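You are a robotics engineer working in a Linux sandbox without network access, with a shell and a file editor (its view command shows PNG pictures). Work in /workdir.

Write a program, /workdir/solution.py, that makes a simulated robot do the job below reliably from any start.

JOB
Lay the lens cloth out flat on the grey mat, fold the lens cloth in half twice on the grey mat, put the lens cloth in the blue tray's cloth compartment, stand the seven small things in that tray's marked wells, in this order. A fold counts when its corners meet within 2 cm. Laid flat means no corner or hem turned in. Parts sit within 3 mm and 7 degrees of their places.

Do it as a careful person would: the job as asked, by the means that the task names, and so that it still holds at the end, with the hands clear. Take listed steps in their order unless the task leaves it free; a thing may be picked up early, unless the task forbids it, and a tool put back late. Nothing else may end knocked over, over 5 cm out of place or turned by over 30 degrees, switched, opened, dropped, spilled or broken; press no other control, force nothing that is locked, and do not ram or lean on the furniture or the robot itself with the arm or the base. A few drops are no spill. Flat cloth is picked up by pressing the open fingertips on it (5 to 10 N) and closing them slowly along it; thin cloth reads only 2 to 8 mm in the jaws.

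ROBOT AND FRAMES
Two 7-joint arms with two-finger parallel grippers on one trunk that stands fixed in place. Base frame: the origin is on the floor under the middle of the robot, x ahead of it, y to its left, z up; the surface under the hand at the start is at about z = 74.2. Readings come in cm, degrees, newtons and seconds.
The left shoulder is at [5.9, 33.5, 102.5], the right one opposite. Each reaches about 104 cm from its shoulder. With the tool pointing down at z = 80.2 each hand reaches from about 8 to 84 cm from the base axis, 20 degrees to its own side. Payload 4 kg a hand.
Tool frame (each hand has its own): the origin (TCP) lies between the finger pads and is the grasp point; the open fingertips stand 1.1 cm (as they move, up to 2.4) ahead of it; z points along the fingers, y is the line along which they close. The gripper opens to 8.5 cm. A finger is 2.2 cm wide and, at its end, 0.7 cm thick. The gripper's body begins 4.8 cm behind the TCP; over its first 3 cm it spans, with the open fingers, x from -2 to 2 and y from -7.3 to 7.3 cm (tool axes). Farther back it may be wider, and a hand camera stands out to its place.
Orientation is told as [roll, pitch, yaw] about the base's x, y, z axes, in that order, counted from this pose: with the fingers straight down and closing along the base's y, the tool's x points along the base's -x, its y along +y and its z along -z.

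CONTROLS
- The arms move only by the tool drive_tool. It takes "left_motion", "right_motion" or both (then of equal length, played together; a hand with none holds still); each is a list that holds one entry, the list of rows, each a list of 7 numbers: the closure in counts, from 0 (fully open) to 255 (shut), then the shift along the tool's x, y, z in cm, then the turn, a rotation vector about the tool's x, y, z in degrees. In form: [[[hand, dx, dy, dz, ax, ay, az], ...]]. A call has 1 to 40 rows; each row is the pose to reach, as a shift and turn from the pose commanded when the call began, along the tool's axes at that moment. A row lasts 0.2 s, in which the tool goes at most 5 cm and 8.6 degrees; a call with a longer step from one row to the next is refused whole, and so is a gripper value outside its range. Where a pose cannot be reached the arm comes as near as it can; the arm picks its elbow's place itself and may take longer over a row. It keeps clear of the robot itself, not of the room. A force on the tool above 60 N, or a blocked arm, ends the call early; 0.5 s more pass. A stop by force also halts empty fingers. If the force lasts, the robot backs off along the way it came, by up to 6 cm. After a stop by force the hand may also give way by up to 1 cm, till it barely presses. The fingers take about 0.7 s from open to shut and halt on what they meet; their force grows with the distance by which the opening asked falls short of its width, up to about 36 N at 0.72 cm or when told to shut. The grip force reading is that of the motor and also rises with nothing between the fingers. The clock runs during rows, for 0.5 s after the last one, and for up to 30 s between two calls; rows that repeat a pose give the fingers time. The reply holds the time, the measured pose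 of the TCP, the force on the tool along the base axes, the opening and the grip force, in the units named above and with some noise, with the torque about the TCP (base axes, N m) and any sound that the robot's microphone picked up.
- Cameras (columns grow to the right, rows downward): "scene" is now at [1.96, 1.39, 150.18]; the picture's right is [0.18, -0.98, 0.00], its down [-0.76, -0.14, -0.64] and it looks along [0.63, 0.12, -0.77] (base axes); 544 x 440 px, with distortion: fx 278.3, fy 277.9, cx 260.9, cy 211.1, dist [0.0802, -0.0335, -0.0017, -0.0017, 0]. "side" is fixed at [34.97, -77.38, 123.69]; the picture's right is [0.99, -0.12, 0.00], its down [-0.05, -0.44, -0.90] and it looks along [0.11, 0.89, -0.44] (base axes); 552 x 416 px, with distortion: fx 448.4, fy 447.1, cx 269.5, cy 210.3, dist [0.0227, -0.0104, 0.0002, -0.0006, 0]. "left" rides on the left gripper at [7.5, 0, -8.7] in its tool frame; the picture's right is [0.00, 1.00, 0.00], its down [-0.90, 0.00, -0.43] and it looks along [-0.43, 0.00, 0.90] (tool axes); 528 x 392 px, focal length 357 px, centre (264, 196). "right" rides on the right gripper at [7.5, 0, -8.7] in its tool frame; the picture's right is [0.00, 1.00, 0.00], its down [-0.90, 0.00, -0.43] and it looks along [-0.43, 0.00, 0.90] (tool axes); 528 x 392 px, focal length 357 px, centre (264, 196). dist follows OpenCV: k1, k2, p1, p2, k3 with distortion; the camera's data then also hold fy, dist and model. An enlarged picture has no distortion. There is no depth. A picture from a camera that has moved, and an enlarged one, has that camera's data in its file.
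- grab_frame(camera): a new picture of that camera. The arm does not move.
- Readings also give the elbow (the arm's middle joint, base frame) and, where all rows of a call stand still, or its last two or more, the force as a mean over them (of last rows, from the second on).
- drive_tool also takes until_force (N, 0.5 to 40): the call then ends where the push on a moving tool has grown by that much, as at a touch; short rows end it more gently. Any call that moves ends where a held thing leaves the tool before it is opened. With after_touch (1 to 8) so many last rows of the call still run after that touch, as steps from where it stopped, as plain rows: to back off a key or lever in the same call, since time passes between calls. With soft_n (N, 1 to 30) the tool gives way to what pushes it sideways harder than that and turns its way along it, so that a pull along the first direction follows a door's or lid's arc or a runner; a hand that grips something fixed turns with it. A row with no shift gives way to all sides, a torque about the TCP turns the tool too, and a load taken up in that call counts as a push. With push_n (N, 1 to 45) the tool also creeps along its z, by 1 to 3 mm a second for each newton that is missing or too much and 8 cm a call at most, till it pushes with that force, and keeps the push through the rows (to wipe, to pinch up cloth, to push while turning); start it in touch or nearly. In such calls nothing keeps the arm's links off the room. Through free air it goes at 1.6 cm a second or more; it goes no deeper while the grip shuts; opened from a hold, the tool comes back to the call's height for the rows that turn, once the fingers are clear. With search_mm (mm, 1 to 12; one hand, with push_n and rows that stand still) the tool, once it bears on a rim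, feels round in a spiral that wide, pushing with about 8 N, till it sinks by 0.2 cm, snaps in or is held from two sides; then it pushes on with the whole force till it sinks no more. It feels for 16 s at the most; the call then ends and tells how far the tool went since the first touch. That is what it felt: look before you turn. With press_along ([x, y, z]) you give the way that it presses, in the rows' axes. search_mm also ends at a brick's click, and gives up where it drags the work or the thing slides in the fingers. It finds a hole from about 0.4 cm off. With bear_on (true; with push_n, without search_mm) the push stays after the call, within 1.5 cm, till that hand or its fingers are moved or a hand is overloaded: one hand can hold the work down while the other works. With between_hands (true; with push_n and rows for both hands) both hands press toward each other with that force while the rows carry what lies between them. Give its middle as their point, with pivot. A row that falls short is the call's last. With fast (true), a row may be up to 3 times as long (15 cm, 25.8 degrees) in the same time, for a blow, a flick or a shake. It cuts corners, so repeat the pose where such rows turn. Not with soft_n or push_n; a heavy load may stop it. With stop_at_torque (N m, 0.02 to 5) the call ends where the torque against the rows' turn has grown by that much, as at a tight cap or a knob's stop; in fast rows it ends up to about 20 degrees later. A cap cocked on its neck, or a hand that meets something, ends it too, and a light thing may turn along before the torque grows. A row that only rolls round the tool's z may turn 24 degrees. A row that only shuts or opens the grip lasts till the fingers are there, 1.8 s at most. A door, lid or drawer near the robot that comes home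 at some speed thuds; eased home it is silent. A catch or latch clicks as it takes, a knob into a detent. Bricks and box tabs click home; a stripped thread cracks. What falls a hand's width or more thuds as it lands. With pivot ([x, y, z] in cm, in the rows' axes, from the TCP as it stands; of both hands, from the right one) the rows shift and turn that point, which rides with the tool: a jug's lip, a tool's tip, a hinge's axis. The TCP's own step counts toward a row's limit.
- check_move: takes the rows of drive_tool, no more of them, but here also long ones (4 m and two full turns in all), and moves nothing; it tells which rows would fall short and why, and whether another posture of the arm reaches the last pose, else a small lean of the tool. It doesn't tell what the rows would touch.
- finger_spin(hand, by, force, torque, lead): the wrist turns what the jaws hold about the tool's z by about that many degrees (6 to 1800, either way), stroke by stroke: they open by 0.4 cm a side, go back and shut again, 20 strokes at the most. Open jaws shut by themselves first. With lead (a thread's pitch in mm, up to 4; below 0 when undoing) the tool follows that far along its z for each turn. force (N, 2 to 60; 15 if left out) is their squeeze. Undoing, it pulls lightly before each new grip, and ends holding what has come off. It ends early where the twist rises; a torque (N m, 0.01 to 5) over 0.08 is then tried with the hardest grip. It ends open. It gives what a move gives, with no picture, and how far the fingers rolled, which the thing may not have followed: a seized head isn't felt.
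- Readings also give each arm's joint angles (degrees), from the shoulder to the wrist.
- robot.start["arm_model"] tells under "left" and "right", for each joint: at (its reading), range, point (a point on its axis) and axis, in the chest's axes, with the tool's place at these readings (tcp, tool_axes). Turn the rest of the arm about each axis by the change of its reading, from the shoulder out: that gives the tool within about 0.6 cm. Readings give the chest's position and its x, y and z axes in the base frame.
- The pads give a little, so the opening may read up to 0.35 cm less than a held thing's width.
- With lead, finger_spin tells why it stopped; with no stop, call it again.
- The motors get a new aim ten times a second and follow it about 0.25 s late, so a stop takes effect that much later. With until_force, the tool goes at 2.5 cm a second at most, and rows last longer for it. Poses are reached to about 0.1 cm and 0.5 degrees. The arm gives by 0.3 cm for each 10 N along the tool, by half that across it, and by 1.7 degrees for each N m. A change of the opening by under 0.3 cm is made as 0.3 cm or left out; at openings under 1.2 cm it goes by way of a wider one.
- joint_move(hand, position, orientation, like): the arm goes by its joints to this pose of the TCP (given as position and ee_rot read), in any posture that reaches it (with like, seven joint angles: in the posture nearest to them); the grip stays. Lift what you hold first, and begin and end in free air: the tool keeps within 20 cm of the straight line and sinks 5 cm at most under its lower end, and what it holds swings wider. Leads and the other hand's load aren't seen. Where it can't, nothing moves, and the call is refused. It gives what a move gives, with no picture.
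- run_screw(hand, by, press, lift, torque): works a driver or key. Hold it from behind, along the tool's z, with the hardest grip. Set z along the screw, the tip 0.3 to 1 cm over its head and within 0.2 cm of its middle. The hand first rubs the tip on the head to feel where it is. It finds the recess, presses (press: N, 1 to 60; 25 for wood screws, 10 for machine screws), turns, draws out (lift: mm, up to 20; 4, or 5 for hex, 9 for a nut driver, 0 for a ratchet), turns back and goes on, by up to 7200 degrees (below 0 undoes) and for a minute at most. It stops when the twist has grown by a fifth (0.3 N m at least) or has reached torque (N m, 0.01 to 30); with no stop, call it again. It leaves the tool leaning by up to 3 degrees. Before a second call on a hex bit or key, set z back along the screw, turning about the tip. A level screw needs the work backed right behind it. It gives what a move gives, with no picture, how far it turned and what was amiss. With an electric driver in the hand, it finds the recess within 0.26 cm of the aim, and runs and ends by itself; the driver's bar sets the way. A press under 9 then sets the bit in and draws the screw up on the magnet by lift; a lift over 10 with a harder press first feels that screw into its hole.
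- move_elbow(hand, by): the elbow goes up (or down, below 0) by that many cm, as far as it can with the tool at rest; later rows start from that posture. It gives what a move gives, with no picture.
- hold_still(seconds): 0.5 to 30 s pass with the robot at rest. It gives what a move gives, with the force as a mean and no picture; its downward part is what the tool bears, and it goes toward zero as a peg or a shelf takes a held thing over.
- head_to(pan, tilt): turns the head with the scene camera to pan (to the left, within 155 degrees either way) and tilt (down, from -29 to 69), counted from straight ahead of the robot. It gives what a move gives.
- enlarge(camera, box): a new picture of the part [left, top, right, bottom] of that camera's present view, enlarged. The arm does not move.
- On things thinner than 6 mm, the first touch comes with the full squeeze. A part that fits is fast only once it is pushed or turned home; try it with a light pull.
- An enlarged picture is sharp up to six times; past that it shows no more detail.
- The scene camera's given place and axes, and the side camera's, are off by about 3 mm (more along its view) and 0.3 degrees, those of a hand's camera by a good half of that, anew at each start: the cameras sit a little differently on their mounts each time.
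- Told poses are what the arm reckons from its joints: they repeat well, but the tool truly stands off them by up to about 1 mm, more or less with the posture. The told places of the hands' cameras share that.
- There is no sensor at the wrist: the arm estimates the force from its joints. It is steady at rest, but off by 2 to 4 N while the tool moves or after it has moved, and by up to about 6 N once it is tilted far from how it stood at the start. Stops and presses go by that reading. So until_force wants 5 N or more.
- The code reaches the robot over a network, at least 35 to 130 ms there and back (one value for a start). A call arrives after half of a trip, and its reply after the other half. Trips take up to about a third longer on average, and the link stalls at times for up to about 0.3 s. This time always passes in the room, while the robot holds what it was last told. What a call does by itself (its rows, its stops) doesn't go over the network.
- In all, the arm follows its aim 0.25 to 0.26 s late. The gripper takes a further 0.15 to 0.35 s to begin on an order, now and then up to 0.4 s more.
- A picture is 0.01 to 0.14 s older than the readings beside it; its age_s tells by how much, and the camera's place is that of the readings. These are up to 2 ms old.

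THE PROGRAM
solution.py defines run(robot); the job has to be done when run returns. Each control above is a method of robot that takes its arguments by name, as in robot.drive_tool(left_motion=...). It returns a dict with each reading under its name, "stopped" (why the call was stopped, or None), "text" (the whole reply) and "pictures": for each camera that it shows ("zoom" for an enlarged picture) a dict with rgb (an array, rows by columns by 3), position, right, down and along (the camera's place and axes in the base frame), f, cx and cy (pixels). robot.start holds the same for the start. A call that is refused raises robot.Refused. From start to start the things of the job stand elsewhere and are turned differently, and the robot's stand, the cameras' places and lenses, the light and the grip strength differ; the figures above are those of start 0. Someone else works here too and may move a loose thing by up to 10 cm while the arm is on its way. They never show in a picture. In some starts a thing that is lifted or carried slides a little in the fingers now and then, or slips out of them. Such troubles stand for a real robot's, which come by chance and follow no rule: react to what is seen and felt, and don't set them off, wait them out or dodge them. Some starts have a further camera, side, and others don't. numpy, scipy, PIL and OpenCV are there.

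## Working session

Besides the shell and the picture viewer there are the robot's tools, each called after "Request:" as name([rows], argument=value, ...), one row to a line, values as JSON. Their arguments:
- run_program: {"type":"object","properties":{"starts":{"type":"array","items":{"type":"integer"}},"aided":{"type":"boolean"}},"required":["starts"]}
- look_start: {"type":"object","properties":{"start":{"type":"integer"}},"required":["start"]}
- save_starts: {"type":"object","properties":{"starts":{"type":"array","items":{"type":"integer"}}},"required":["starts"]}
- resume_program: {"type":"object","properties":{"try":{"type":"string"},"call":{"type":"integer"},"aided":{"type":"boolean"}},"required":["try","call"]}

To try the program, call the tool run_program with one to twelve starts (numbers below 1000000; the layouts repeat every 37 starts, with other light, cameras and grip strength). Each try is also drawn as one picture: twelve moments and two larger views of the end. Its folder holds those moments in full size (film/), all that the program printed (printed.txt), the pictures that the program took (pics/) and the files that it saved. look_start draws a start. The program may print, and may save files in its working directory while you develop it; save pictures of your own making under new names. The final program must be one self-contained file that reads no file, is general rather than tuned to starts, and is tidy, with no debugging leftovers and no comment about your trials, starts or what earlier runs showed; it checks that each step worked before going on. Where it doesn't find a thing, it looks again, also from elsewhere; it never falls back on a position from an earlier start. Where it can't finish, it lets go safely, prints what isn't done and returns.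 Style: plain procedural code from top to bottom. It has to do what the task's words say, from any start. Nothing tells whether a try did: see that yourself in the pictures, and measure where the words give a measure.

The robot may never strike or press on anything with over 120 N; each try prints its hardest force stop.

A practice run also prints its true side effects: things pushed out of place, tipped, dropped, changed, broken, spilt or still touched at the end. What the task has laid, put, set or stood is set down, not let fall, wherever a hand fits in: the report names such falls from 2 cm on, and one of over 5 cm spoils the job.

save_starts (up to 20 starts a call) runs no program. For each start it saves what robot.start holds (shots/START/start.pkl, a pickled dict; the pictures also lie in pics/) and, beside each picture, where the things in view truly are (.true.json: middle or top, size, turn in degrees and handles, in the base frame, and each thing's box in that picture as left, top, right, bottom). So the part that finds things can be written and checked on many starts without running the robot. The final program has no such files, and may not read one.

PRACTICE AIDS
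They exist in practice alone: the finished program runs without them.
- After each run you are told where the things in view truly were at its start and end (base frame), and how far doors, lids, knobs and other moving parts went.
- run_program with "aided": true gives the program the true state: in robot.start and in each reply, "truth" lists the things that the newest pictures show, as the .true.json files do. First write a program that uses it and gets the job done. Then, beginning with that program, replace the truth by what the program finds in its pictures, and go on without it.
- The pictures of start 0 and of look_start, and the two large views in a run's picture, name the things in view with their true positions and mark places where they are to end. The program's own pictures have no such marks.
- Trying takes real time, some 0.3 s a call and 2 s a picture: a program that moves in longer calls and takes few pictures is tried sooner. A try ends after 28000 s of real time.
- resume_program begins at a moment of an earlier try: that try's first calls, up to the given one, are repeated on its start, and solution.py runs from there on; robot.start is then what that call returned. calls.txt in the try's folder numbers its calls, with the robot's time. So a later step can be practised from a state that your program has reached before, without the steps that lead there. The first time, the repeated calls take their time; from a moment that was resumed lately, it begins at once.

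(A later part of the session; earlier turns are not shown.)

Request:
run_program(starts=[21,13,6,5,43,58], aided=true)

```text
start 21: the program ran to its end; ended at 717 s after 311 calls; force stops 0; side effects: none; picture: runs/043_start21/film.png
truly, at the start (base frame, cm): lens cloth middle [57.5, 40.1, 76.1], its own corners [[55.2, 48.6, 74.1], [58.1, 39.6, 74.1], [63.0, 27.4, 74.3], [54.3, 38.7, 75.8]], 20% lying open; grey mat top [46.5, 9.5, 74.2], turned -90.0 degrees; blue tray's cloth compartment top [39.8, -22.5, 74.4], turned -90.0 degrees; air blower middle [43.9, 50.8, 79.2], turned -101.0 degrees; lens fluid bottle middle [36.6, 44.8, 78.6], turned 74.0 degrees; swab tube middle [40.3, 33.2, 78.5], turned 78.0 degrees; pen torch middle [30.9, 36.6, 78.1], turned -81.0 degrees; lens brush middle [31.0, 33.0, 78.4], turned -66.0 degrees; cover glass box middle [40.1, 38.5, 76.5], turned 157.0 degrees; cover glass box middle [36.2, 61.1, 76.5], turned 124.0 degrees; lens care tray middle [45.0, -22.5, 75.7], turned -90.0 degrees
truly, at the end (base frame, cm): lens cloth middle [57.5, 40.1, 76.1], its own corners [[55.2, 48.6, 74.1], [58.1, 39.6, 74.1], [63.0, 27.4, 74.3], [54.3, 38.7, 75.8]], 20% lying open; grey mat top [46.5, 9.5, 74.2], turned -90.0 degrees; blue tray's cloth compartment top [39.4, -22.3, 74.4], turned -90.0 degrees; air blower middle [57.0, -15.8, 80.0], turned -161.0 degrees; lens fluid bottle middle [56.8, -22.8, 79.4], turned -57.0 degrees; swab tube middle [56.9, -29.1, 79.3], turned -57.0 degrees; pen torch middle [30.9, 36.6, 78.1], turned -81.0 degrees; lens brush middle [51.5, -30.2, 79.2], turned 109.0 degrees; cover glass box middle [51.7, -21.2, 77.3], turned 90.0 degrees; cover glass box middle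 [51.7, -15.4, 77.3], turned -90.0 degrees; lens care tray middle [44.6, -22.3, 75.7], turned -90.0 degrees

start 13: the program ran to its end; ended at 708 s after 326 calls; force stops 0; side effects: none; picture: runs/043_start13/film.png
truly, at the start (base frame, cm): lens cloth middle [54.5, 2.5, 75.7], its own corners [[54.9, 10.6, 74.1], [57.7, 1.9, 75.3], [55.9, -11.0, 74.3], [59.7, -3.8, 74.1]], 21% lying open; grey mat top [51.5, -25.5, 74.2], turned -90.0 degrees; blue tray's cloth compartment top [44.8, -57.5, 74.4], turned -90.0 degrees; air blower middle [49.5, 12.9, 79.2], turned 113.0 degrees; lens fluid bottle middle [34.7, 18.4, 78.6], turned 114.0 degrees; swab tube middle [41.1, 7.6, 78.5], turned 12.0 degrees; pen torch middle [41.5, 3.3, 78.1], turned -108.0 degrees; lens brush middle [49.7, -2.0, 78.4], turned -58.0 degrees; cover glass box middle [33.9, -2.2, 76.5], turned -66.0 degrees; cover glass box middle [41.9, 22.0, 76.5], turned 45.0 degrees; lens care tray middle [50.0, -57.5, 75.7], turned -90.0 degrees
truly, at the end (base frame, cm): lens cloth middle [54.5, 2.5, 75.7], its own corners [[54.9, 10.6, 74.1], [57.7, 1.9, 75.3], [55.9, -11.0, 74.3], [59.7, -3.8, 74.1]], 21% lying open; grey mat top [51.5, -25.5, 74.2], turned -90.0 degrees; blue tray's cloth compartment top [44.8, -57.5, 74.4], turned -90.0 degrees; air blower middle [62.3, -51.0, 80.0], turned 68.0 degrees; lens fluid bottle middle [62.1, -57.9, 79.4], turned -20.0 degrees; swab tube middle [62.2, -64.3, 79.3], turned -63.0 degrees; pen torch middle [51.3, -13.7, 78.3], turned 162.0 degrees; lens brush middle [57.0, -65.4, 79.2], turned -162.0 degrees; cover glass box middle [57.0, -56.5, 77.3], turned 90.0 degrees; cover glass box middle [57.0, -50.7, 77.3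], turned 90.0 degrees; lens care tray middle [50.0, -57.5, 75.7], turned -90.0 degrees

start 6: the program ran to its end; ended at 748 s after 334 calls; force stops 0; side effects: none; picture: runs/043_start6/film.png
truly, at the start (base frame, cm): lens cloth middle [71.9, 15.4, 75.6], its own corners [[66.6, 22.5, 74.1], [73.5, 17.1, 74.1], [80.7, 5.2, 74.1], [70.6, 16.3, 76.9]], 20% lying open; grey mat top [61.5, -15.5, 74.2], turned -90.0 degrees; blue tray's cloth compartment top [54.8, -47.5, 74.4], turned -90.0 degrees; air blower middle [48.5, 37.4, 79.2], turned -154.0 degrees; lens fluid bottle middle [53.5, 20.0, 78.6], turned 158.0 degrees; swab tube middle [53.9, 11.9, 78.5], turned 113.0 degrees; pen torch middle [44.6, 8.8, 78.1], turned -119.0 degrees; lens brush middle [58.0, 10.6, 78.4], turned -112.0 degrees; cover glass box middle [46.9, 17.4, 76.5], turned 51.0 degrees; cover glass box middle [59.4, 29.1, 76.5], turned -157.0 degrees; lens care tray middle [60.0, -47.5, 75.7], turned -90.0 degrees
truly, at the end (base frame, cm): lens cloth middle [71.9, 15.4, 75.6], its own corners [[66.6, 22.5, 74.1], [73.5, 17.1, 74.1], [80.7, 5.2, 74.1], [70.6, 16.3, 76.9]], 20% lying open; grey mat top [61.5, -15.5, 74.2], turned -90.0 degrees; blue tray's cloth compartment top [54.8, -47.5, 74.4], turned -90.0 degrees; air blower middle [72.3, -41.0, 80.0], turned 159.0 degrees; lens fluid bottle middle [72.2, -48.0, 79.4], turned 89.0 degrees; swab tube middle [72.2, -54.4, 79.3], turned -45.0 degrees; pen torch middle [44.6, 8.8, 78.1], turned -119.0 degrees; lens brush middle [67.1, -55.5, 79.2], turned 143.0 degrees; cover glass box middle [67.1, -46.6, 77.3], turned 90.0 degrees; cover glass box middle [67.0, -40.7, 77.3], turned -90.0 degrees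; lens care tray middle [60.0, -47.5, 75.7], turned -90.0 degrees

start 5: the program ran to its end; ended at 643 s after 372 calls; force stops 0; side effects: none; picture: runs/043_start5/film.png
truly, at the start (base frame, cm): lens cloth middle [73.7, -49.4, 76.0], its own corners [[77.0, -41.5, 74.1], [75.5, -50.1, 74.1], [71.5, -62.9, 74.3], [68.9, -49.2, 75.4]], 20% lying open; grey mat top [46.7, -61.5, 74.2], turned -135.0 degrees; blue tray's cloth compartment top [19.3, -79.4, 74.4], turned -135.0 degrees; air blower middle [78.3, -24.0, 79.2], turned -152.0 degrees; lens fluid bottle middle [72.7, -18.2, 78.6], turned 168.0 degrees; swab tube middle [64.2, -23.4, 78.5], turned -42.0 degrees; pen torch middle [51.4, -31.6, 78.1], turned -141.0 degrees; lens brush middle [65.1, -40.7, 78.4], turned -129.0 degrees; cover glass box middle [62.6, -30.4, 76.5], turned -137.0 degrees; cover glass box middle [75.1, -12.6, 76.5], turned -46.0 degrees
truly, at the end (base frame, cm): lens cloth middle [73.7, -49.4, 76.0], its own corners [[77.0, -41.5, 74.1], [75.5, -50.1, 74.1], [71.5, -62.9, 74.3], [68.9, -49.2, 75.4]], 20% lying open; grey mat top [46.7, -61.5, 74.2], turned -135.0 degrees; blue tray's cloth compartment top [19.3, -79.4, 74.4], turned -135.0 degrees; air blower middle [52.8, -50.9, 79.4], turned -93.0 degrees; lens fluid bottle middle [72.7, -18.2, 78.6], turned 168.0 degrees; swab tube middle [64.2, -23.4, 78.5], turned -42.0 degrees; pen torch middle [51.4, -31.6, 78.1], turned -141.0 degrees; lens brush middle [65.1, -40.7, 78.4], turned -129.0 degrees; cover glass box middle [36.9, -79.1, 76.7], turned 45.0 degrees; cover glass box middle [32.8, -83.3, 77.3], turned -135.0 degrees; lens care tray middle [23.0, -83.1, 75.7], turned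 -135.0 degrees

start 43: the program ran to its end; ended at 759 s after 332 calls; force stops 0; side effects: none; picture: runs/043_start43/film.png
truly, at the start (base frame, cm): lens cloth middle [71.9, 15.4, 75.6], its own corners [[66.6, 22.5, 74.1], [73.5, 17.1, 74.1], [80.7, 5.2, 74.1], [70.6, 16.3, 76.9]], 20% lying open; grey mat top [61.5, -15.5, 74.2], turned -90.0 degrees; blue tray's cloth compartment top [54.8, -47.5, 74.4], turned -90.0 degrees; air blower middle [48.5, 37.4, 79.2], turned -154.0 degrees; lens fluid bottle middle [53.5, 20.0, 78.6], turned 158.0 degrees; swab tube middle [53.9, 11.9, 78.5], turned 113.0 degrees; pen torch middle [44.6, 8.8, 78.1], turned -119.0 degrees; lens brush middle [58.0, 10.6, 78.4], turned -112.0 degrees; cover glass box middle [46.9, 17.4, 76.5], turned 51.0 degrees; cover glass box middle [59.4, 29.1, 76.5], turned -157.0 degrees; lens care tray middle [60.0, -47.5, 75.7], turned -90.0 degrees
truly, at the end (base frame, cm): lens cloth middle [71.9, 15.4, 75.6], its own corners [[66.6, 22.5, 74.1], [73.5, 17.1, 74.1], [80.7, 5.2, 74.1], [70.6, 16.3, 76.9]], 20% lying open; grey mat top [61.5, -15.5, 74.2], turned -90.0 degrees; blue tray's cloth compartment top [54.8, -47.5, 74.4], turned -90.0 degrees; air blower middle [72.2, -41.0, 80.0], turned 48.0 degrees; lens fluid bottle middle [72.2, -48.0, 79.4], turned 98.0 degrees; swab tube middle [72.2, -54.4, 79.3], turned -52.0 degrees; pen torch middle [44.6, 8.8, 78.1], turned -119.0 degrees; lens brush middle [52.5, -3.5, 78.6], turned -179.0 degrees; cover glass box middle [67.0, -46.6, 77.3], turned 90.0 degrees; cover glass box middle [67.0, -40.7, 77.3], turned -90.0 degrees; lens care tray middle [60.0, -47.5, 75.7], turned -90.0 degrees

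start 58: the program ran to its end; ended at 709 s after 313 calls; force stops 0; side effects: none; picture: runs/043_start58/film.png
truly, at the start (base frame, cm): lens cloth middle [57.5, 40.1, 76.1], its own corners [[55.2, 48.6, 74.1], [58.1, 39.6, 74.1], [63.0, 27.4, 74.3], [54.3, 38.7, 75.8]], 20% lying open; grey mat top [46.5, 9.5, 74.2], turned -90.0 degrees; blue tray's cloth compartment top [39.8, -22.5, 74.4], turned -90.0 degrees; air blower middle [43.9, 50.8, 79.2], turned -101.0 degrees; lens fluid bottle middle [36.6, 44.8, 78.6], turned 74.0 degrees; swab tube middle [40.3, 33.2, 78.5], turned 78.0 degrees; pen torch middle [30.9, 36.6, 78.1], turned -81.0 degrees; lens brush middle [31.0, 33.0, 78.4], turned -66.0 degrees; cover glass box middle [40.1, 38.5, 76.5], turned 157.0 degrees; cover glass box middle [36.2, 61.1, 76.5], turned 124.0 degrees; lens care tray middle [45.0, -22.5, 75.7], turned -90.0 degrees
truly, at the end (base frame, cm): lens cloth middle [57.5, 40.1, 76.1], its own corners [[55.2, 48.6, 74.1], [58.1, 39.6, 74.1], [63.0, 27.4, 74.3], [54.3, 38.7, 75.8]], 20% lying open; grey mat top [46.5, 9.5, 74.2], turned -90.0 degrees; blue tray's cloth compartment top [39.8, -22.5, 74.4], turned -90.0 degrees; air blower middle [57.2, -16.0, 80.0], turned -67.0 degrees; lens fluid bottle middle [57.1, -22.9, 79.4], turned -60.0 degrees; swab tube middle [57.1, -29.3, 79.3], turned -56.0 degrees; pen torch middle [30.9, 36.6, 78.1], turned -81.0 degrees; lens brush middle [31.0, 33.0, 78.4], turned -66.0 degrees; cover glass box middle [52.1, -21.6, 77.3], turned 90.0 degrees; cover glass box middle [52.1, -15.7, 77.3], turned -90.0 degrees; lens care tray middle [45.0, -22.5, 75.7], turned -90.0 degrees
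```

```bash
cd /workdir; grep -v "inhand" runs/043_start21/log.txt | cut -c1-200 | head -80; echo ------; cat runs/043_start5/log.txt | cut -c1-200 | head -70
```

```text
#20 t=54 rt=65 bench [-0.01  0.04] 0.05 ['left', 'right'] [ 0.11 -0.29  0.56  0.02 -0.05  0.17]
   tray True [-0.08 -0.08  0.12] 0.4 T01
#30 t=63 rt=80 survey 7 of 7 ['cover gla up [-10.3  51.5] sc 0.31 fit 0.00 err [-0.03 -0.06] tilt 0 dyaw -4.0', 'cover gla up [-6.3 29. ] sc 0.28 fit 0.00 err [0.06 0.05] tilt 0 dyaw -1.0'] V02
#38 t=79 rt=99 look left cover gla up [-10.1  51.6] sc 0.32 fit 0.28 err [0.15 0.07] tilt 0 dyaw 0.0 joint [0.12 0.19] K03
   take True w 1.79 swing 81 pitch 0 cost 2
   lower dz 0.01 F [1.1, 0.1, 0.1] w 1.79
#47 t=104 rt=135 set left True
#55 t=128 rt=165 look right cover gla up [-0.2 -5.9] sc 0.29 fit 0.24 err [-0.24  0.01] tilt 0 dyaw -0.5 joint [-0.15  0.02] K04
   take True w 1.79 swing 47 pitch 0 cost 0
   tray True [-0.09  0.05  0.12] 0.3 T05
   lower dz 0.95 F [0.5, 0.2, 2.5] w 1.79
#70 t=162 rt=219 PUT cover glass box True
#75 t=168 rt=232 survey 6 of 6 ['cover gla up [-6.5 29.1] sc 0.27 fit 0.00 err [-0.1  0.1] tilt 0 dyaw -1.0'] V06
#83 t=184 rt=254 look left cover gla up [-6.3 29. ] sc 0.33 fit 0.26 err [0.05 0.02] tilt 0 dyaw -3.0 joint [ 0.23 -0.05] K07
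   take True w 4.48 swing 55 pitch 0 cost 0
   lower dz -0.03 F [-0.7, 0.8, 5.6] w 4.48
#92 t=207 rt=287 set left True
#100 t=228 rt=316 look right cover gla up [-0.1 -5.9] sc 0.35 fit 0.29 err [-0.1   0.04] tilt 0 dyaw -1.0 joint [-0.13 -0.05] K08
   take True w 1.85 swing -40 pitch 0 cost 0
   tray True [-0.09  0.03  0.25] 0.29 T09
   lower dz 2.41 F [-0.4, -0.8, -0.1] w 1.79
    #114 drive_tool  the right tool went since the first touch: [-0.32, 0.34, -0.02]
#117 t=279 rt=420 PUT cover glass box True
#122 t=286 rt=432 survey 5 of 5 ['air blowe up [-2.5 41.6] sc 0.50 fit 0.00 err [0.1  0.35] tilt 0'] V10
#130 t=300 rt=456 look left air blowe up [-2.5 41.3] sc 0.59 fit 0.47 err [0.06 0.01] tilt 0 joint [ 0.05 -0.1 ] K11
   take True w 3.72 swing -25 pitch 0 cost 0
   lower dz 0.1 F [1.0, -0.5, 0.8] w 3.72
#139 t=323 rt=484 set left True
#147 t=347 rt=511 look right air blowe up [-0.1 -5.9] sc 0.46 fit 0.38 err [-0.17  0.08] tilt 0 joint [-0.06  0.1 ] K12
   take True w 3.61 swing -42 pitch 0 cost 0
   tray True [-0.03  0.03  0.  ] 0.24 T13
   lower dz 0.06 F [0.8, -0.3, 1.7] w 3.61
#162 t=385 rt=572 PUT air blower True
#167 t=390 rt=583 survey 4 of 4 ['lens flui up [-9.9 35.2] sc 0.37 fit 0.00 err [-0.06 -0.03] tilt 0'] V14
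#175 t=404 rt=606 look left lens flui up [-9.7 35.3] sc 0.36 fit 0.30 err [0.12 0.03] tilt 0 joint [ 0.13 -0.1 ] K15
   take True w 3.28 swing -21 pitch 0 cost 0
   lower dz -0.05 F [0.1, 0.1, 6.4] w 3.28
#184 t=426 rt=649 set left True
#192 t=450 rt=685 look right lens flui up [-0.1 -5.8] sc 0.37 fit 0.30 err [-0.13 -0.01] tilt 0 joint [-0.03 -0.01] K16
   take True w 3.28 swing -42 pitch 0 cost 0
   tray True [-0.03  0.03 -0.06] 0.25 T17
   lower dz 0.36 F [0.4, -0.8, 0.6] w 3.25
#207 t=489 rt=733 PUT lens fluid bottle True
#212 t=493 rt=740 survey 3 of 3 ['swab tube up [-6.2 23.8] sc 0.37 fit 0.00 err [0.01 0.17] tilt 0'] V18
#220 t=508 rt=758 look left swab tube up [-6.1 23.7] sc 0.40 fit 0.34 err [0.06 0.08] tilt 0 joint [ 0.11 -0.01] K19
   take True w 2.35 swing 0 pitch 0 cost 0
   lower dz 0.02 F [0.0, -1.1, 1.8] w 2.35
#229 t=531 rt=783 set left True
#237 t=555 rt=809 look right swab tube up [-0.1 -5.9] sc 0.47 fit 0.40 err [-0.14 -0.03] tilt 0 joint [-0.04 -0.02] K20
   take True w 2.35 swing -42 pitch 0 cost 0
   tray True [ 0.01  0.03 -0.06] 0.24 T21
   lower dz 0.01 F [0.5, -1.1, 1.4] w 2.35
#252 t=593 rt=858 PUT swab tube True
#257 t=597 rt=865 survey 2 of 2 ['lens brus up [-15.4  23.7] sc 0.58 fit 0.00 err [0.05 0.2 ] tilt 0', 'lens brus up [-15.8  26.5] sc 0.24 fit 0.00 err [-0.38  3.  ] tilt 0'] V22
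#265 t=611 rt=881 look left lens brus up [-15.3  23.5] sc 0.42 fit 0.37 err [0.12 0.02] tilt 0 joint [0.23 0.01] K23
   take True w 1.29 swing 90 pitch -10 cost 13
   lower dz 0.02 F [0.2, -1.3, 1.0] w 1.29
#274 t=636 rt=909 set left True
#282 t=658 rt=935 look right lens brus up [-0.  -5.8] sc 0.30 fit 0.23 err [-0.05  0.03] tilt 0 joint [-0.04 -0.12] K24
   take True w 1.29 swing -42 pitch 0 cost 0
   tray True [ 0.02  0.06 -0.19] 0.25 T25
   lower dz 0.24 F [0.2, -0.7, 0.2] w 1.29
#297 t=694 rt=988 PUT lens brush True
#302 t=698 rt=997 survey 1 of 1 ['pen torch up [-15.5  27.5] sc 0.47 fit 0.00 err [0.04 0.41] tilt 0'] V26
#310 t=712 rt=1017 look left pen torch up [-15.5  27.2] sc 0.39 fit 0.34 err [0.04 0.11] tilt 0 joint [ 0.03 -0.03] K27
#310 t=712 rt=1017 late
------
#13 t=23 rt=30 bench [-0.24 -0.08] -44.74 ['right'] [ 0.2  -0.37  0.24 -0.05  0.24 -0.08]
   tray False [ 5.62  6.54 -0.91] 0.08 T01
   tray False [ 5.31  6.09 -0.46] 0.09 T02
   tray False [5.89 6.82 0.  ] 0.08 T03
   tray False [ 4.21  4.77 -0.  ] 0.12 T04
#35 t=36 rt=59 survey 7 of 7 ['cover gla up [-10.5  33.3] sc 0.34 fit 0.00 err [-0.17 -0.13] tilt 0 dyaw 5.0', 'cover gla up [-14.2  54.5] sc 0.32 fit 0.00 err [-0.35 -0.3 ] tilt 0 dyaw -2.0'] V05
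#42 t=56 rt=82 look right cover gla up [-10.5  33.5] sc 0.33 fit 0.29 err [-0.04 -0.04] tilt 0 dyaw 1.5 joint [ 0.05 -0.11] K06
   take True w 1.79 swing 42 pitch 0 cost 0
   tray False [ 4.21  4.77 -0.  ] 0.19 T07
   inhand cover gla [0.08 0.04 3.27] tilt 0 w 1.79
   tray False [ 5.67  6.58 -0.86] 0.08 T08
   tray False [ 5.19  5.97 -0.54] 0.1 T09
   tray False [ 5.76  6.82 -0.  ] 0.08 T10
   tray False [ 4.14  4.71 -0.  ] 0.12 T11
#68 t=95 rt=153 PUT cover glass box False
   lower dz 0.05 F [0.3, -1.0, 1.8] w 1.79
#74 t=109 rt=175 set right True
#81 t=123 rt=198 look right cover gla up [-3.  11.9] sc 0.51 fit 0.45 err [-0.07 -0.12] tilt 0 dyaw -0.5 joint [-0.05 -0.16] K12
   take True w 1.79 swing -39 pitch 0 cost 0
   tray False [ 4.14  4.71 -0.  ] 0.18 T13
   inhand cover gla [-0.06  0.06  3.17] tilt 1 w 1.79
   tray False [ 5.1   6.12 -0.  ] 0.09 T14
   tray False [ 4.87  5.66 -0.5 ] 0.11 T15
   tray False [ 5.45  6.51 -0.  ] 0.09 T16
   tray False [ 3.75  4.41 -0.91] 0.14 T17
#107 t=160 rt=273 PUT cover glass box False
   lower dz -0.05 F [-0.8, -1.0, 2.8] w 1.79
#113 t=173 rt=292 set right True
#120 t=187 rt=312 look right cover gla up [-2.9 12. ] sc 0.51 fit 0.44 err [-0.03 -0.11] tilt 0 dyaw 1.0 joint [-0.06 -0.15] K18
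   take True w 1.79 swing -38 pitch 0 cost 0
   tray True [4.17 4.2  0.22] 0.2 T19
   inhand cover gla [-0.06 -0.04  3.23] tilt 0 w 1.79
   lower dz -0.33 F [-0.3, 0.2, -0.6] w 1.79
#135 t=224 rt=374 PUT cover glass box True
#140 t=228 rt=386 survey 6 of 6 ['cover gla up [-14.2  54.5] sc 0.32 fit 0.00 err [-0.35 -0.3 ] tilt 0 dyaw -2.0'] V20
#147 t=246 rt=415 look right cover gla up [-14.2  54.8] sc 0.39 fit 0.33 err [-0.12 -0.08] tilt 0 dyaw -2.0 joint [-0.11 -0.11] K21
   take True w 1.79 swing -64 pitch -16 cost 46
   tray True [ 4.47  4.51 -0.03] 0.19 T22
   inhand cover gla [-0.87  0.04  3.05] tilt 16 w 1.79
   lower dz 2.61 F [-0.7, 0.6, 1.7] w 1.79
    #161 drive_tool stopped in row 10 (right hand): it sank and bears again, or is held from two sides; the commanded pose is now  the right tool went since the first touch: [-0.38, -0.3, -2.54]
#164 t=293 rt=491 PUT cover glass box True
#169 t=297 rt=498 survey 5 of 5 ['air blowe up [-3.7 48.9] sc 0.55 fit 0.00 err [-0.07 -0.26] tilt 0'] V23
#176 t=316 rt=520 look right air blowe up [-3.8 49. ] sc 0.56 fit 0.46 err [-0.03 -0.11] tilt 0 joint [-0.04 -0.17] K24
   take True w 3.56 swing -7 pitch -5 cost 5
   tray False [ 4.47  4.51 -0.03] 0.16 T25
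   inhand air blowe [-0.03  0.    0.63] tilt 5 w 3.52
   tray False [ 1.04  8.46 -1.97] 0.09 T26
   tray False [ 0.68  7.9  -3.37] 0.09 T27
   tray False [ 1.2   8.51 -0.  ] 0.09 T28
   tray False [  0.4    8.42 166.18] 0.05 T29
#202 t=356 rt=605 PUT air blower False
   lower dz 0.04 F [0.2, -1.5, 6.1] w 3.52
#208 t=370 rt=636 set right True
#215 t=384 rt=663 look right air blowe up [-2.9 12. ] sc 0.57 fit 0.52 err [-0.02 -0.05] tilt 0 joint [-0.09 -0.07] K30
   take True w 3.47 swing 21 pitch 0 cost 0
   tray False [  0.4    8.42 166.18] 0.03 T31
   inhand air blowe [-0.01  0.1   0.74] tilt 2 w 3.47
   tray False [ 0.56  8.12 -3.37] 0.09 T32
   tray False [  1.05   8.85 -13.34] 0.08 T33
   tray False [ 0.82  8.01 -0.  ] 0.1 T34
   tray False [1.4000e-01 8.4900e+00 1.6322e+02] 0.05 T35
#241 t=419 rt=725 PUT air blower False
   lower dz 0.12 F [-0.2, -0.5, 0.9] w 3.47
#247 t=433 rt=742 set right True
#254 t=447 rt=758 look right air blowe up [-2.9 11.9] sc 0.60 fit 0.52 err [-0.03 -0.02] tilt 0 joint [-0.1  -0.05] K36
   take True w 3.61 swing 21 pitch 0 cost 0
   tray False [1.4000e-01 8.4900e+00 1.6322e+02] 0.03 T37
   inhand air blowe [ 0.01 -0.04  0.65] tilt 1 w 3.61
   tray False [  0.83   9.08 -14.32] 0.08 T38
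```

```bash
cd /workdir; for s in 13 6 43 58; do echo == $s; grep -E "bench|tray|lower|touch|False|None|LYING|drive_tool" runs/043_start$s/log.txt | cut -c1-160 | grep -v "lower dz [-0]0\?\.[0-3]"; done; grep -h "look right" runs/043_start*/log.txt | sed 's/.*look right//' | cut -c1-150
```

```text
== 13
#20 t=58 rt=68 bench [-0.11 -0.04] -0.15 ['left', 'right'] [-0.31 -0.2  -0.16  0.35 -0.21  0.23]
   tray True [-0.11  0.05 -0.25] 0.37 T01
   tray True [ 0.02 -0.01  0.06] 0.24 T05
   tray True [ 0.01 -0.03  0.12] 0.23 T09
   tray True [-0.    0.02 -0.  ] 0.21 T13
#160 t=355 rt=527 PUT air blower True
   tray True [ 0.01 -0.06  0.12] 0.22 T17
   tray True [ 0.02  0.01 -0.06] 0.19 T21
   tray True [-0.   -0.01  0.12] 0.22 T25
== 6
#20 t=58 rt=69 bench [0.15 0.01] -0.03 ['left', 'right'] [ 0.01 -0.38  0.24 -0.06  0.28 -0.05]
   tray True [ 0.18 -0.14  0.12] 0.36 T01
   tray True [ 0.01 -0.05 -0.  ] 0.3 T05
   lower dz 1.13 F [0.8, 1.0, -0.4] w 1.81
   tray True [ 0.03 -0.07 -0.  ] 0.29 T09
   lower dz 2.47 F [-0.3, 0.3, 0.8] w 1.81
    #114 drive_tool stopped in row 10 (right hand): it sank and bears again, or is held from two sides; the commanded pose is now  the right tool went since the
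   tray True [ 0.03 -0.06 -0.  ] 0.25 T13
#162 t=377 rt=553 PUT air blower True
    #197 drive_tool stopped in row 4 (right hand): the held thing left the tool; the commanded pose is now the measured one heard: thud
#198 t=455 rt=681 PUT lens fluid bottle False
   tray True [ 0.03 -0.05 -0.13] 0.26 T19
   tray True [ 0.02 -0.09 -0.  ] 0.25 T23
   tray True [ 0.03 -0.06 -0.06] 0.27 T27
== 43
#20 t=58 rt=66 bench [ 0.03 -0.13] 0.07 ['left', 'right'] [ 0.13 -0.31  0.69 -0.01  0.06  0.16]
   tray True [-0.1  -0.26  0.12] 0.35 T01
   lower dz 1.26 F [0.4, 0.7, 0.2] w 1.8
   tray True [-0.03 -0.08  0.06] 0.28 T05
   tray True [-0.03 -0.1   0.06] 0.27 T09
    #150 drive_tool stopped in row 7 (right hand): the held thing left the tool; the commanded pose is now the measured one heard: thud
#151 t=348 rt=503 PUT air blower False
#160 t=354 rt=523 survey 5 of 5 ['air blowe LYING [-10.2  -5. ] sc 0.45 fit 0.00 err [-0.27  0.07] tilt 93', 'air blowe LYING [-7.8 -2.3] sc 0.24 fit 0.00 err [
#168 t=380 rt=559 look right air blowe LYING [-10.2  -5.1] sc 0.40 fit 0.32 err [-0.27 -0.03] tilt 93 K14
   lower dz 0.41 F [1.7, -2.0, 1.5] w 3.64
   tray True [-0.03 -0.05 -0.  ] 0.23 T16
   lower dz 1.02 F [-0.5, -0.7, 0.9] w 3.37
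#209 t=478 rt=716 PUT air blower True
   tray True [-0.02 -0.1  -0.13] 0.24 T20
   tray True [-0.02 -0.1  -0.13] 0.21 T24
   lower dz 2.33 F [0.4, -0.3, 1.7] w 2.41
    #298 drive_tool stopped in row 10 (right hand): it sank and bears again, or is held from two sides; the commanded pose is now  the right tool went since the
== 58
#20 t=55 rt=65 bench [-0.02 -0.02] -0.03 ['left', 'right'] [ 0.18 -0.17  0.71 -0.03  0.13  0.32]
   tray True [-0.11  0.    0.  ] 0.36 T01
   tray True [ 0.04  0.08 -0.19] 0.26 T05
   lower dz 0.64 F [0.7, -0.1, 0.9] w 4.4
   tray True [0.05 0.02 0.  ] 0.27 T09
    #149 drive_tool  heard: thud
    #150 drive_tool stopped in row 1 (right hand): the held thing left the tool; the commanded pose is now the measured one
#151 t=347 rt=507 PUT air blower False
#160 t=354 rt=524 survey 5 of 5 ['air blowe LYING [3.4 1.7] sc 0.48 fit 0.00 err [0.08 0.09] tilt 92'] V13
#168 t=377 rt=556 look right air blowe LYING [3.2 1.8] sc 0.42 fit 0.44 err [-0.13  0.2 ] tilt 92 K14
   tray True [ 0.03  0.02 -0.13] 0.22 T16
   lower dz 0.66 F [1.9, -0.8, -0.1] w 3.4
#209 t=478 rt=721 PUT air blower True
   tray True [ 0.05  0.   -0.13] 0.21 T20
   tray True [ 0.05  0.01 -0.12] 0.21 T24
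 cover gla up [0.  8.9] sc 0.31 fit 0.23 err [ 0.06 -0.01] tilt 0 dyaw -1.5 joint [ 0.21 -0.06] K04
 cover gla up [0.  8.8] sc 0.30 fit 0.24 err [ 0.04 -0.05] tilt 0 dyaw -1.0 joint [ 0.2 -0.1] K08
 air blowe up [0.  8.9] sc 0.51 fit 0.46 err [ 0.04 -0.03] tilt 0 joint [-0.09 -0.13] K12
 lens flui up [-0.   8.9] sc 0.45 fit 0.38 err [ 0.08 -0.05] tilt 0 joint [-0.   -0.16] K16
 swab tube up [0.  8.8] sc 0.51 fit 0.39 err [ 0.04 -0.04] tilt 0 joint [-0.01 -0.21] K20
 lens brus up [ 0. 12.] sc 0.38 fit 0.27 err [ 0.06 -0.04] tilt 0 joint [-0.13 -0.14] K24
 pen torch up [-0.2 11.7] sc 0.34 fit 0.26 err [-0.04 -0.11] tilt 0 joint [-0.12 -0.18] K28
 cover gla up [-0.2 -5.9] sc 0.29 fit 0.24 err [-0.24  0.01] tilt 0 dyaw -0.5 joint [-0.15  0.02] K04
 cover gla up [-0.1 -5.9] sc 0.35 fit 0.29 err [-0.1   0.04] tilt 0 dyaw -1.0 joint [-0.13 -0.05] K08
 air blowe up [-0.1 -5.9] sc 0.46 fit 0.38 err [-0.17  0.08] tilt 0 joint [-0.06  0.1 ] K12
 lens flui up [-0.1 -5.8] sc 0.37 fit 0.30 err [-0.13 -0.01] tilt 0 joint [-0.03 -0.01] K16
 swab tube up [-0.1 -5.9] sc 0.47 fit 0.40 err [-0.14 -0.03] tilt 0 joint [-0.04 -0.02] K20
 lens brus up [-0.  -5.8] sc 0.30 fit 0.23 err [-0.05  0.03] tilt 0 joint [-0.04 -0.12] K24
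 cover gla up [-8.9 11.9] sc 0.45 fit 0.41 err [-0.05 -0.01] tilt 0 dyaw 0.5 joint [-0.07  0.02] K04
 cover gla up [-9.1 11.9] sc 0.44 fit 0.42 err [-0.06 -0.03] tilt 0 dyaw 0.5 joint [-0.1  -0.02] K08
 air blowe up [-9.  12.1] sc 0.52 fit 0.45 err [-0.07 -0.04] tilt 0 joint [-0.16 -0.04] K12
 air blowe LYING [-10.2  -5.1] sc 0.40 fit 0.32 err [-0.27 -0.03] tilt 93 K14
 air blowe up [-9.6 13. ] sc 0.51 fit 0.44 err [-0.03 -0.  ] tilt 0 joint [-0.05  0.09] K15
 lens flui up [-9.1 12.1] sc 0.56 fit 0.46 err [-0.06 -0.09] tilt 0 joint [-0.03  0.  ] K19
 swab tube up [-9. 12.] sc 0.63 fit 0.52 err [-0.06 -0.07] tilt 0 joint [-0.14 -0.06] K23
 lens brus up [-9.  12.2] sc 0.32 fit 0.27 err [-0.01  0.02] tilt 0 joint [-0.09  0.07] K27
 cover gla up [-10.5  33.5] sc 0.33 fit 0.29 err [-0.04 -0.04] tilt 0 dyaw 1.5 joint [ 0.05 -0.11] K06
 cover gla up [-3.  11.9] sc 0.51 fit 0.45 err [-0.07 -0.12] tilt 0 dyaw -0.5 joint [-0.05 -0.16] K12
 cover gla up [-2.9 12. ] sc 0.51 fit 0.44 err [-0.03 -0.11] tilt 0 dyaw 1.0 joint [-0.06 -0.15] K18
 cover gla up [-14.2  54.8] sc 0.39 fit 0.33 err [-0.12 -0.08] tilt 0 dyaw -2.0 joint [-0.11 -0.11] K21
 air blowe up [-3.8 49. ] sc 0.56 fit 0.46 err [-0.03 -0.11] tilt 0 joint [-0.04 -0.17] K24
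 air blowe up [-2.9 12. ] sc 0.57 fit 0.52 err [-0.02 -0.05] tilt 0 joint [-0.09 -0.07] K30
 air blowe up [-2.9 11.9] sc 0.60 fit 0.52 err [-0.03 -0.02] tilt 0 joint [-0.1  -0.05] K36
 air blowe up [-3. 12.] sc 0.63 fit 0.51 err [-0.09 -0.05] tilt 0 joint [-0.16 -0.07] K42
 air blowe up [-2.9 11.9] sc 0.54 fit 0.50 err [-0.09 -0.09] tilt 0 joint [-0.16 -0.11] K48
 air blowe up [-3. 12.] sc 0.62 fit 0.50 err [-0.06 -0.06] tilt 0 joint [-0.12 -0.08] K54
 cover gla up [-0.  -6.1] sc 0.40 fit 0.37 err [-0.04  0.08] tilt 0 dyaw 1.5 joint [-0.1   0.09] K04
 cover gla up [ 0.1 -6.1] sc 0.44 fit 0.39 err [-0.03  0.13] tilt 0 dyaw 0.5 joint [0.04 0.18] K08
 air blowe up [ 0.1 -5.9] sc 0.53 fit 0.42 err [-0.    0.07] tilt 0 joint [-0.16  0.13] K12
 air blowe LYING [3.2 1.8] sc 0.42 fit 0.44 err [-0.13  0.2 ] tilt 92 K14
 air blowe up [-0.8 -5.2] sc 0.51 fit 0.43 err [-0.02  0.06] tilt 0 joint [-0.18  0.06] K15
 lens flui up [ 0.  -5.9] sc 0.51 fit 0.39 err [-0.08  0.05] tilt 0 joint [-0.19  0.01] K19
 swab tube up [ 0.1 -6.1] sc 0.54 fit 0.46 err [ 0.06 -0.01] tilt 0 joint [-0.08 -0.02] K23
 cover gla up [-9.1 12. ] sc 0.33 fit 0.29 err [-0.01 -0.07] tilt 0 dyaw 0.0 joint [-0.   -0.04] K04
 cover gla up [-9.  12.1] sc 0.30 fit 0.28 err [ 0.01 -0.06] tilt 0 dyaw 0.0 joint [ 0.   -0.05] K08
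 air blowe up [-8.9 12. ] sc 0.60 fit 0.53 err [ 0.02 -0.01] tilt 0 joint [-0.02 -0.  ] K12
 lens flui up [-9.  11.8] sc 0.45 fit 0.42 err [ 0.04 -0.09] tilt 0 joint [ 0.07 -0.02] K16
 lens flui up [-6.8  6.2] sc 0.43 fit 0.39 err [ 0.04 -0.07] tilt 0 joint [ 0.07 -0.02] K18
 swab tube up [-9.1 12. ] sc 0.52 fit 0.41 err [ 0.07 -0.01] tilt 0 joint [ 0.02 -0.01] K22
 lens brus up [-9.1 12. ] sc 0.29 fit 0.23 err [ 0.06 -0.02] tilt 0 joint [-0.    0.01] K26
```

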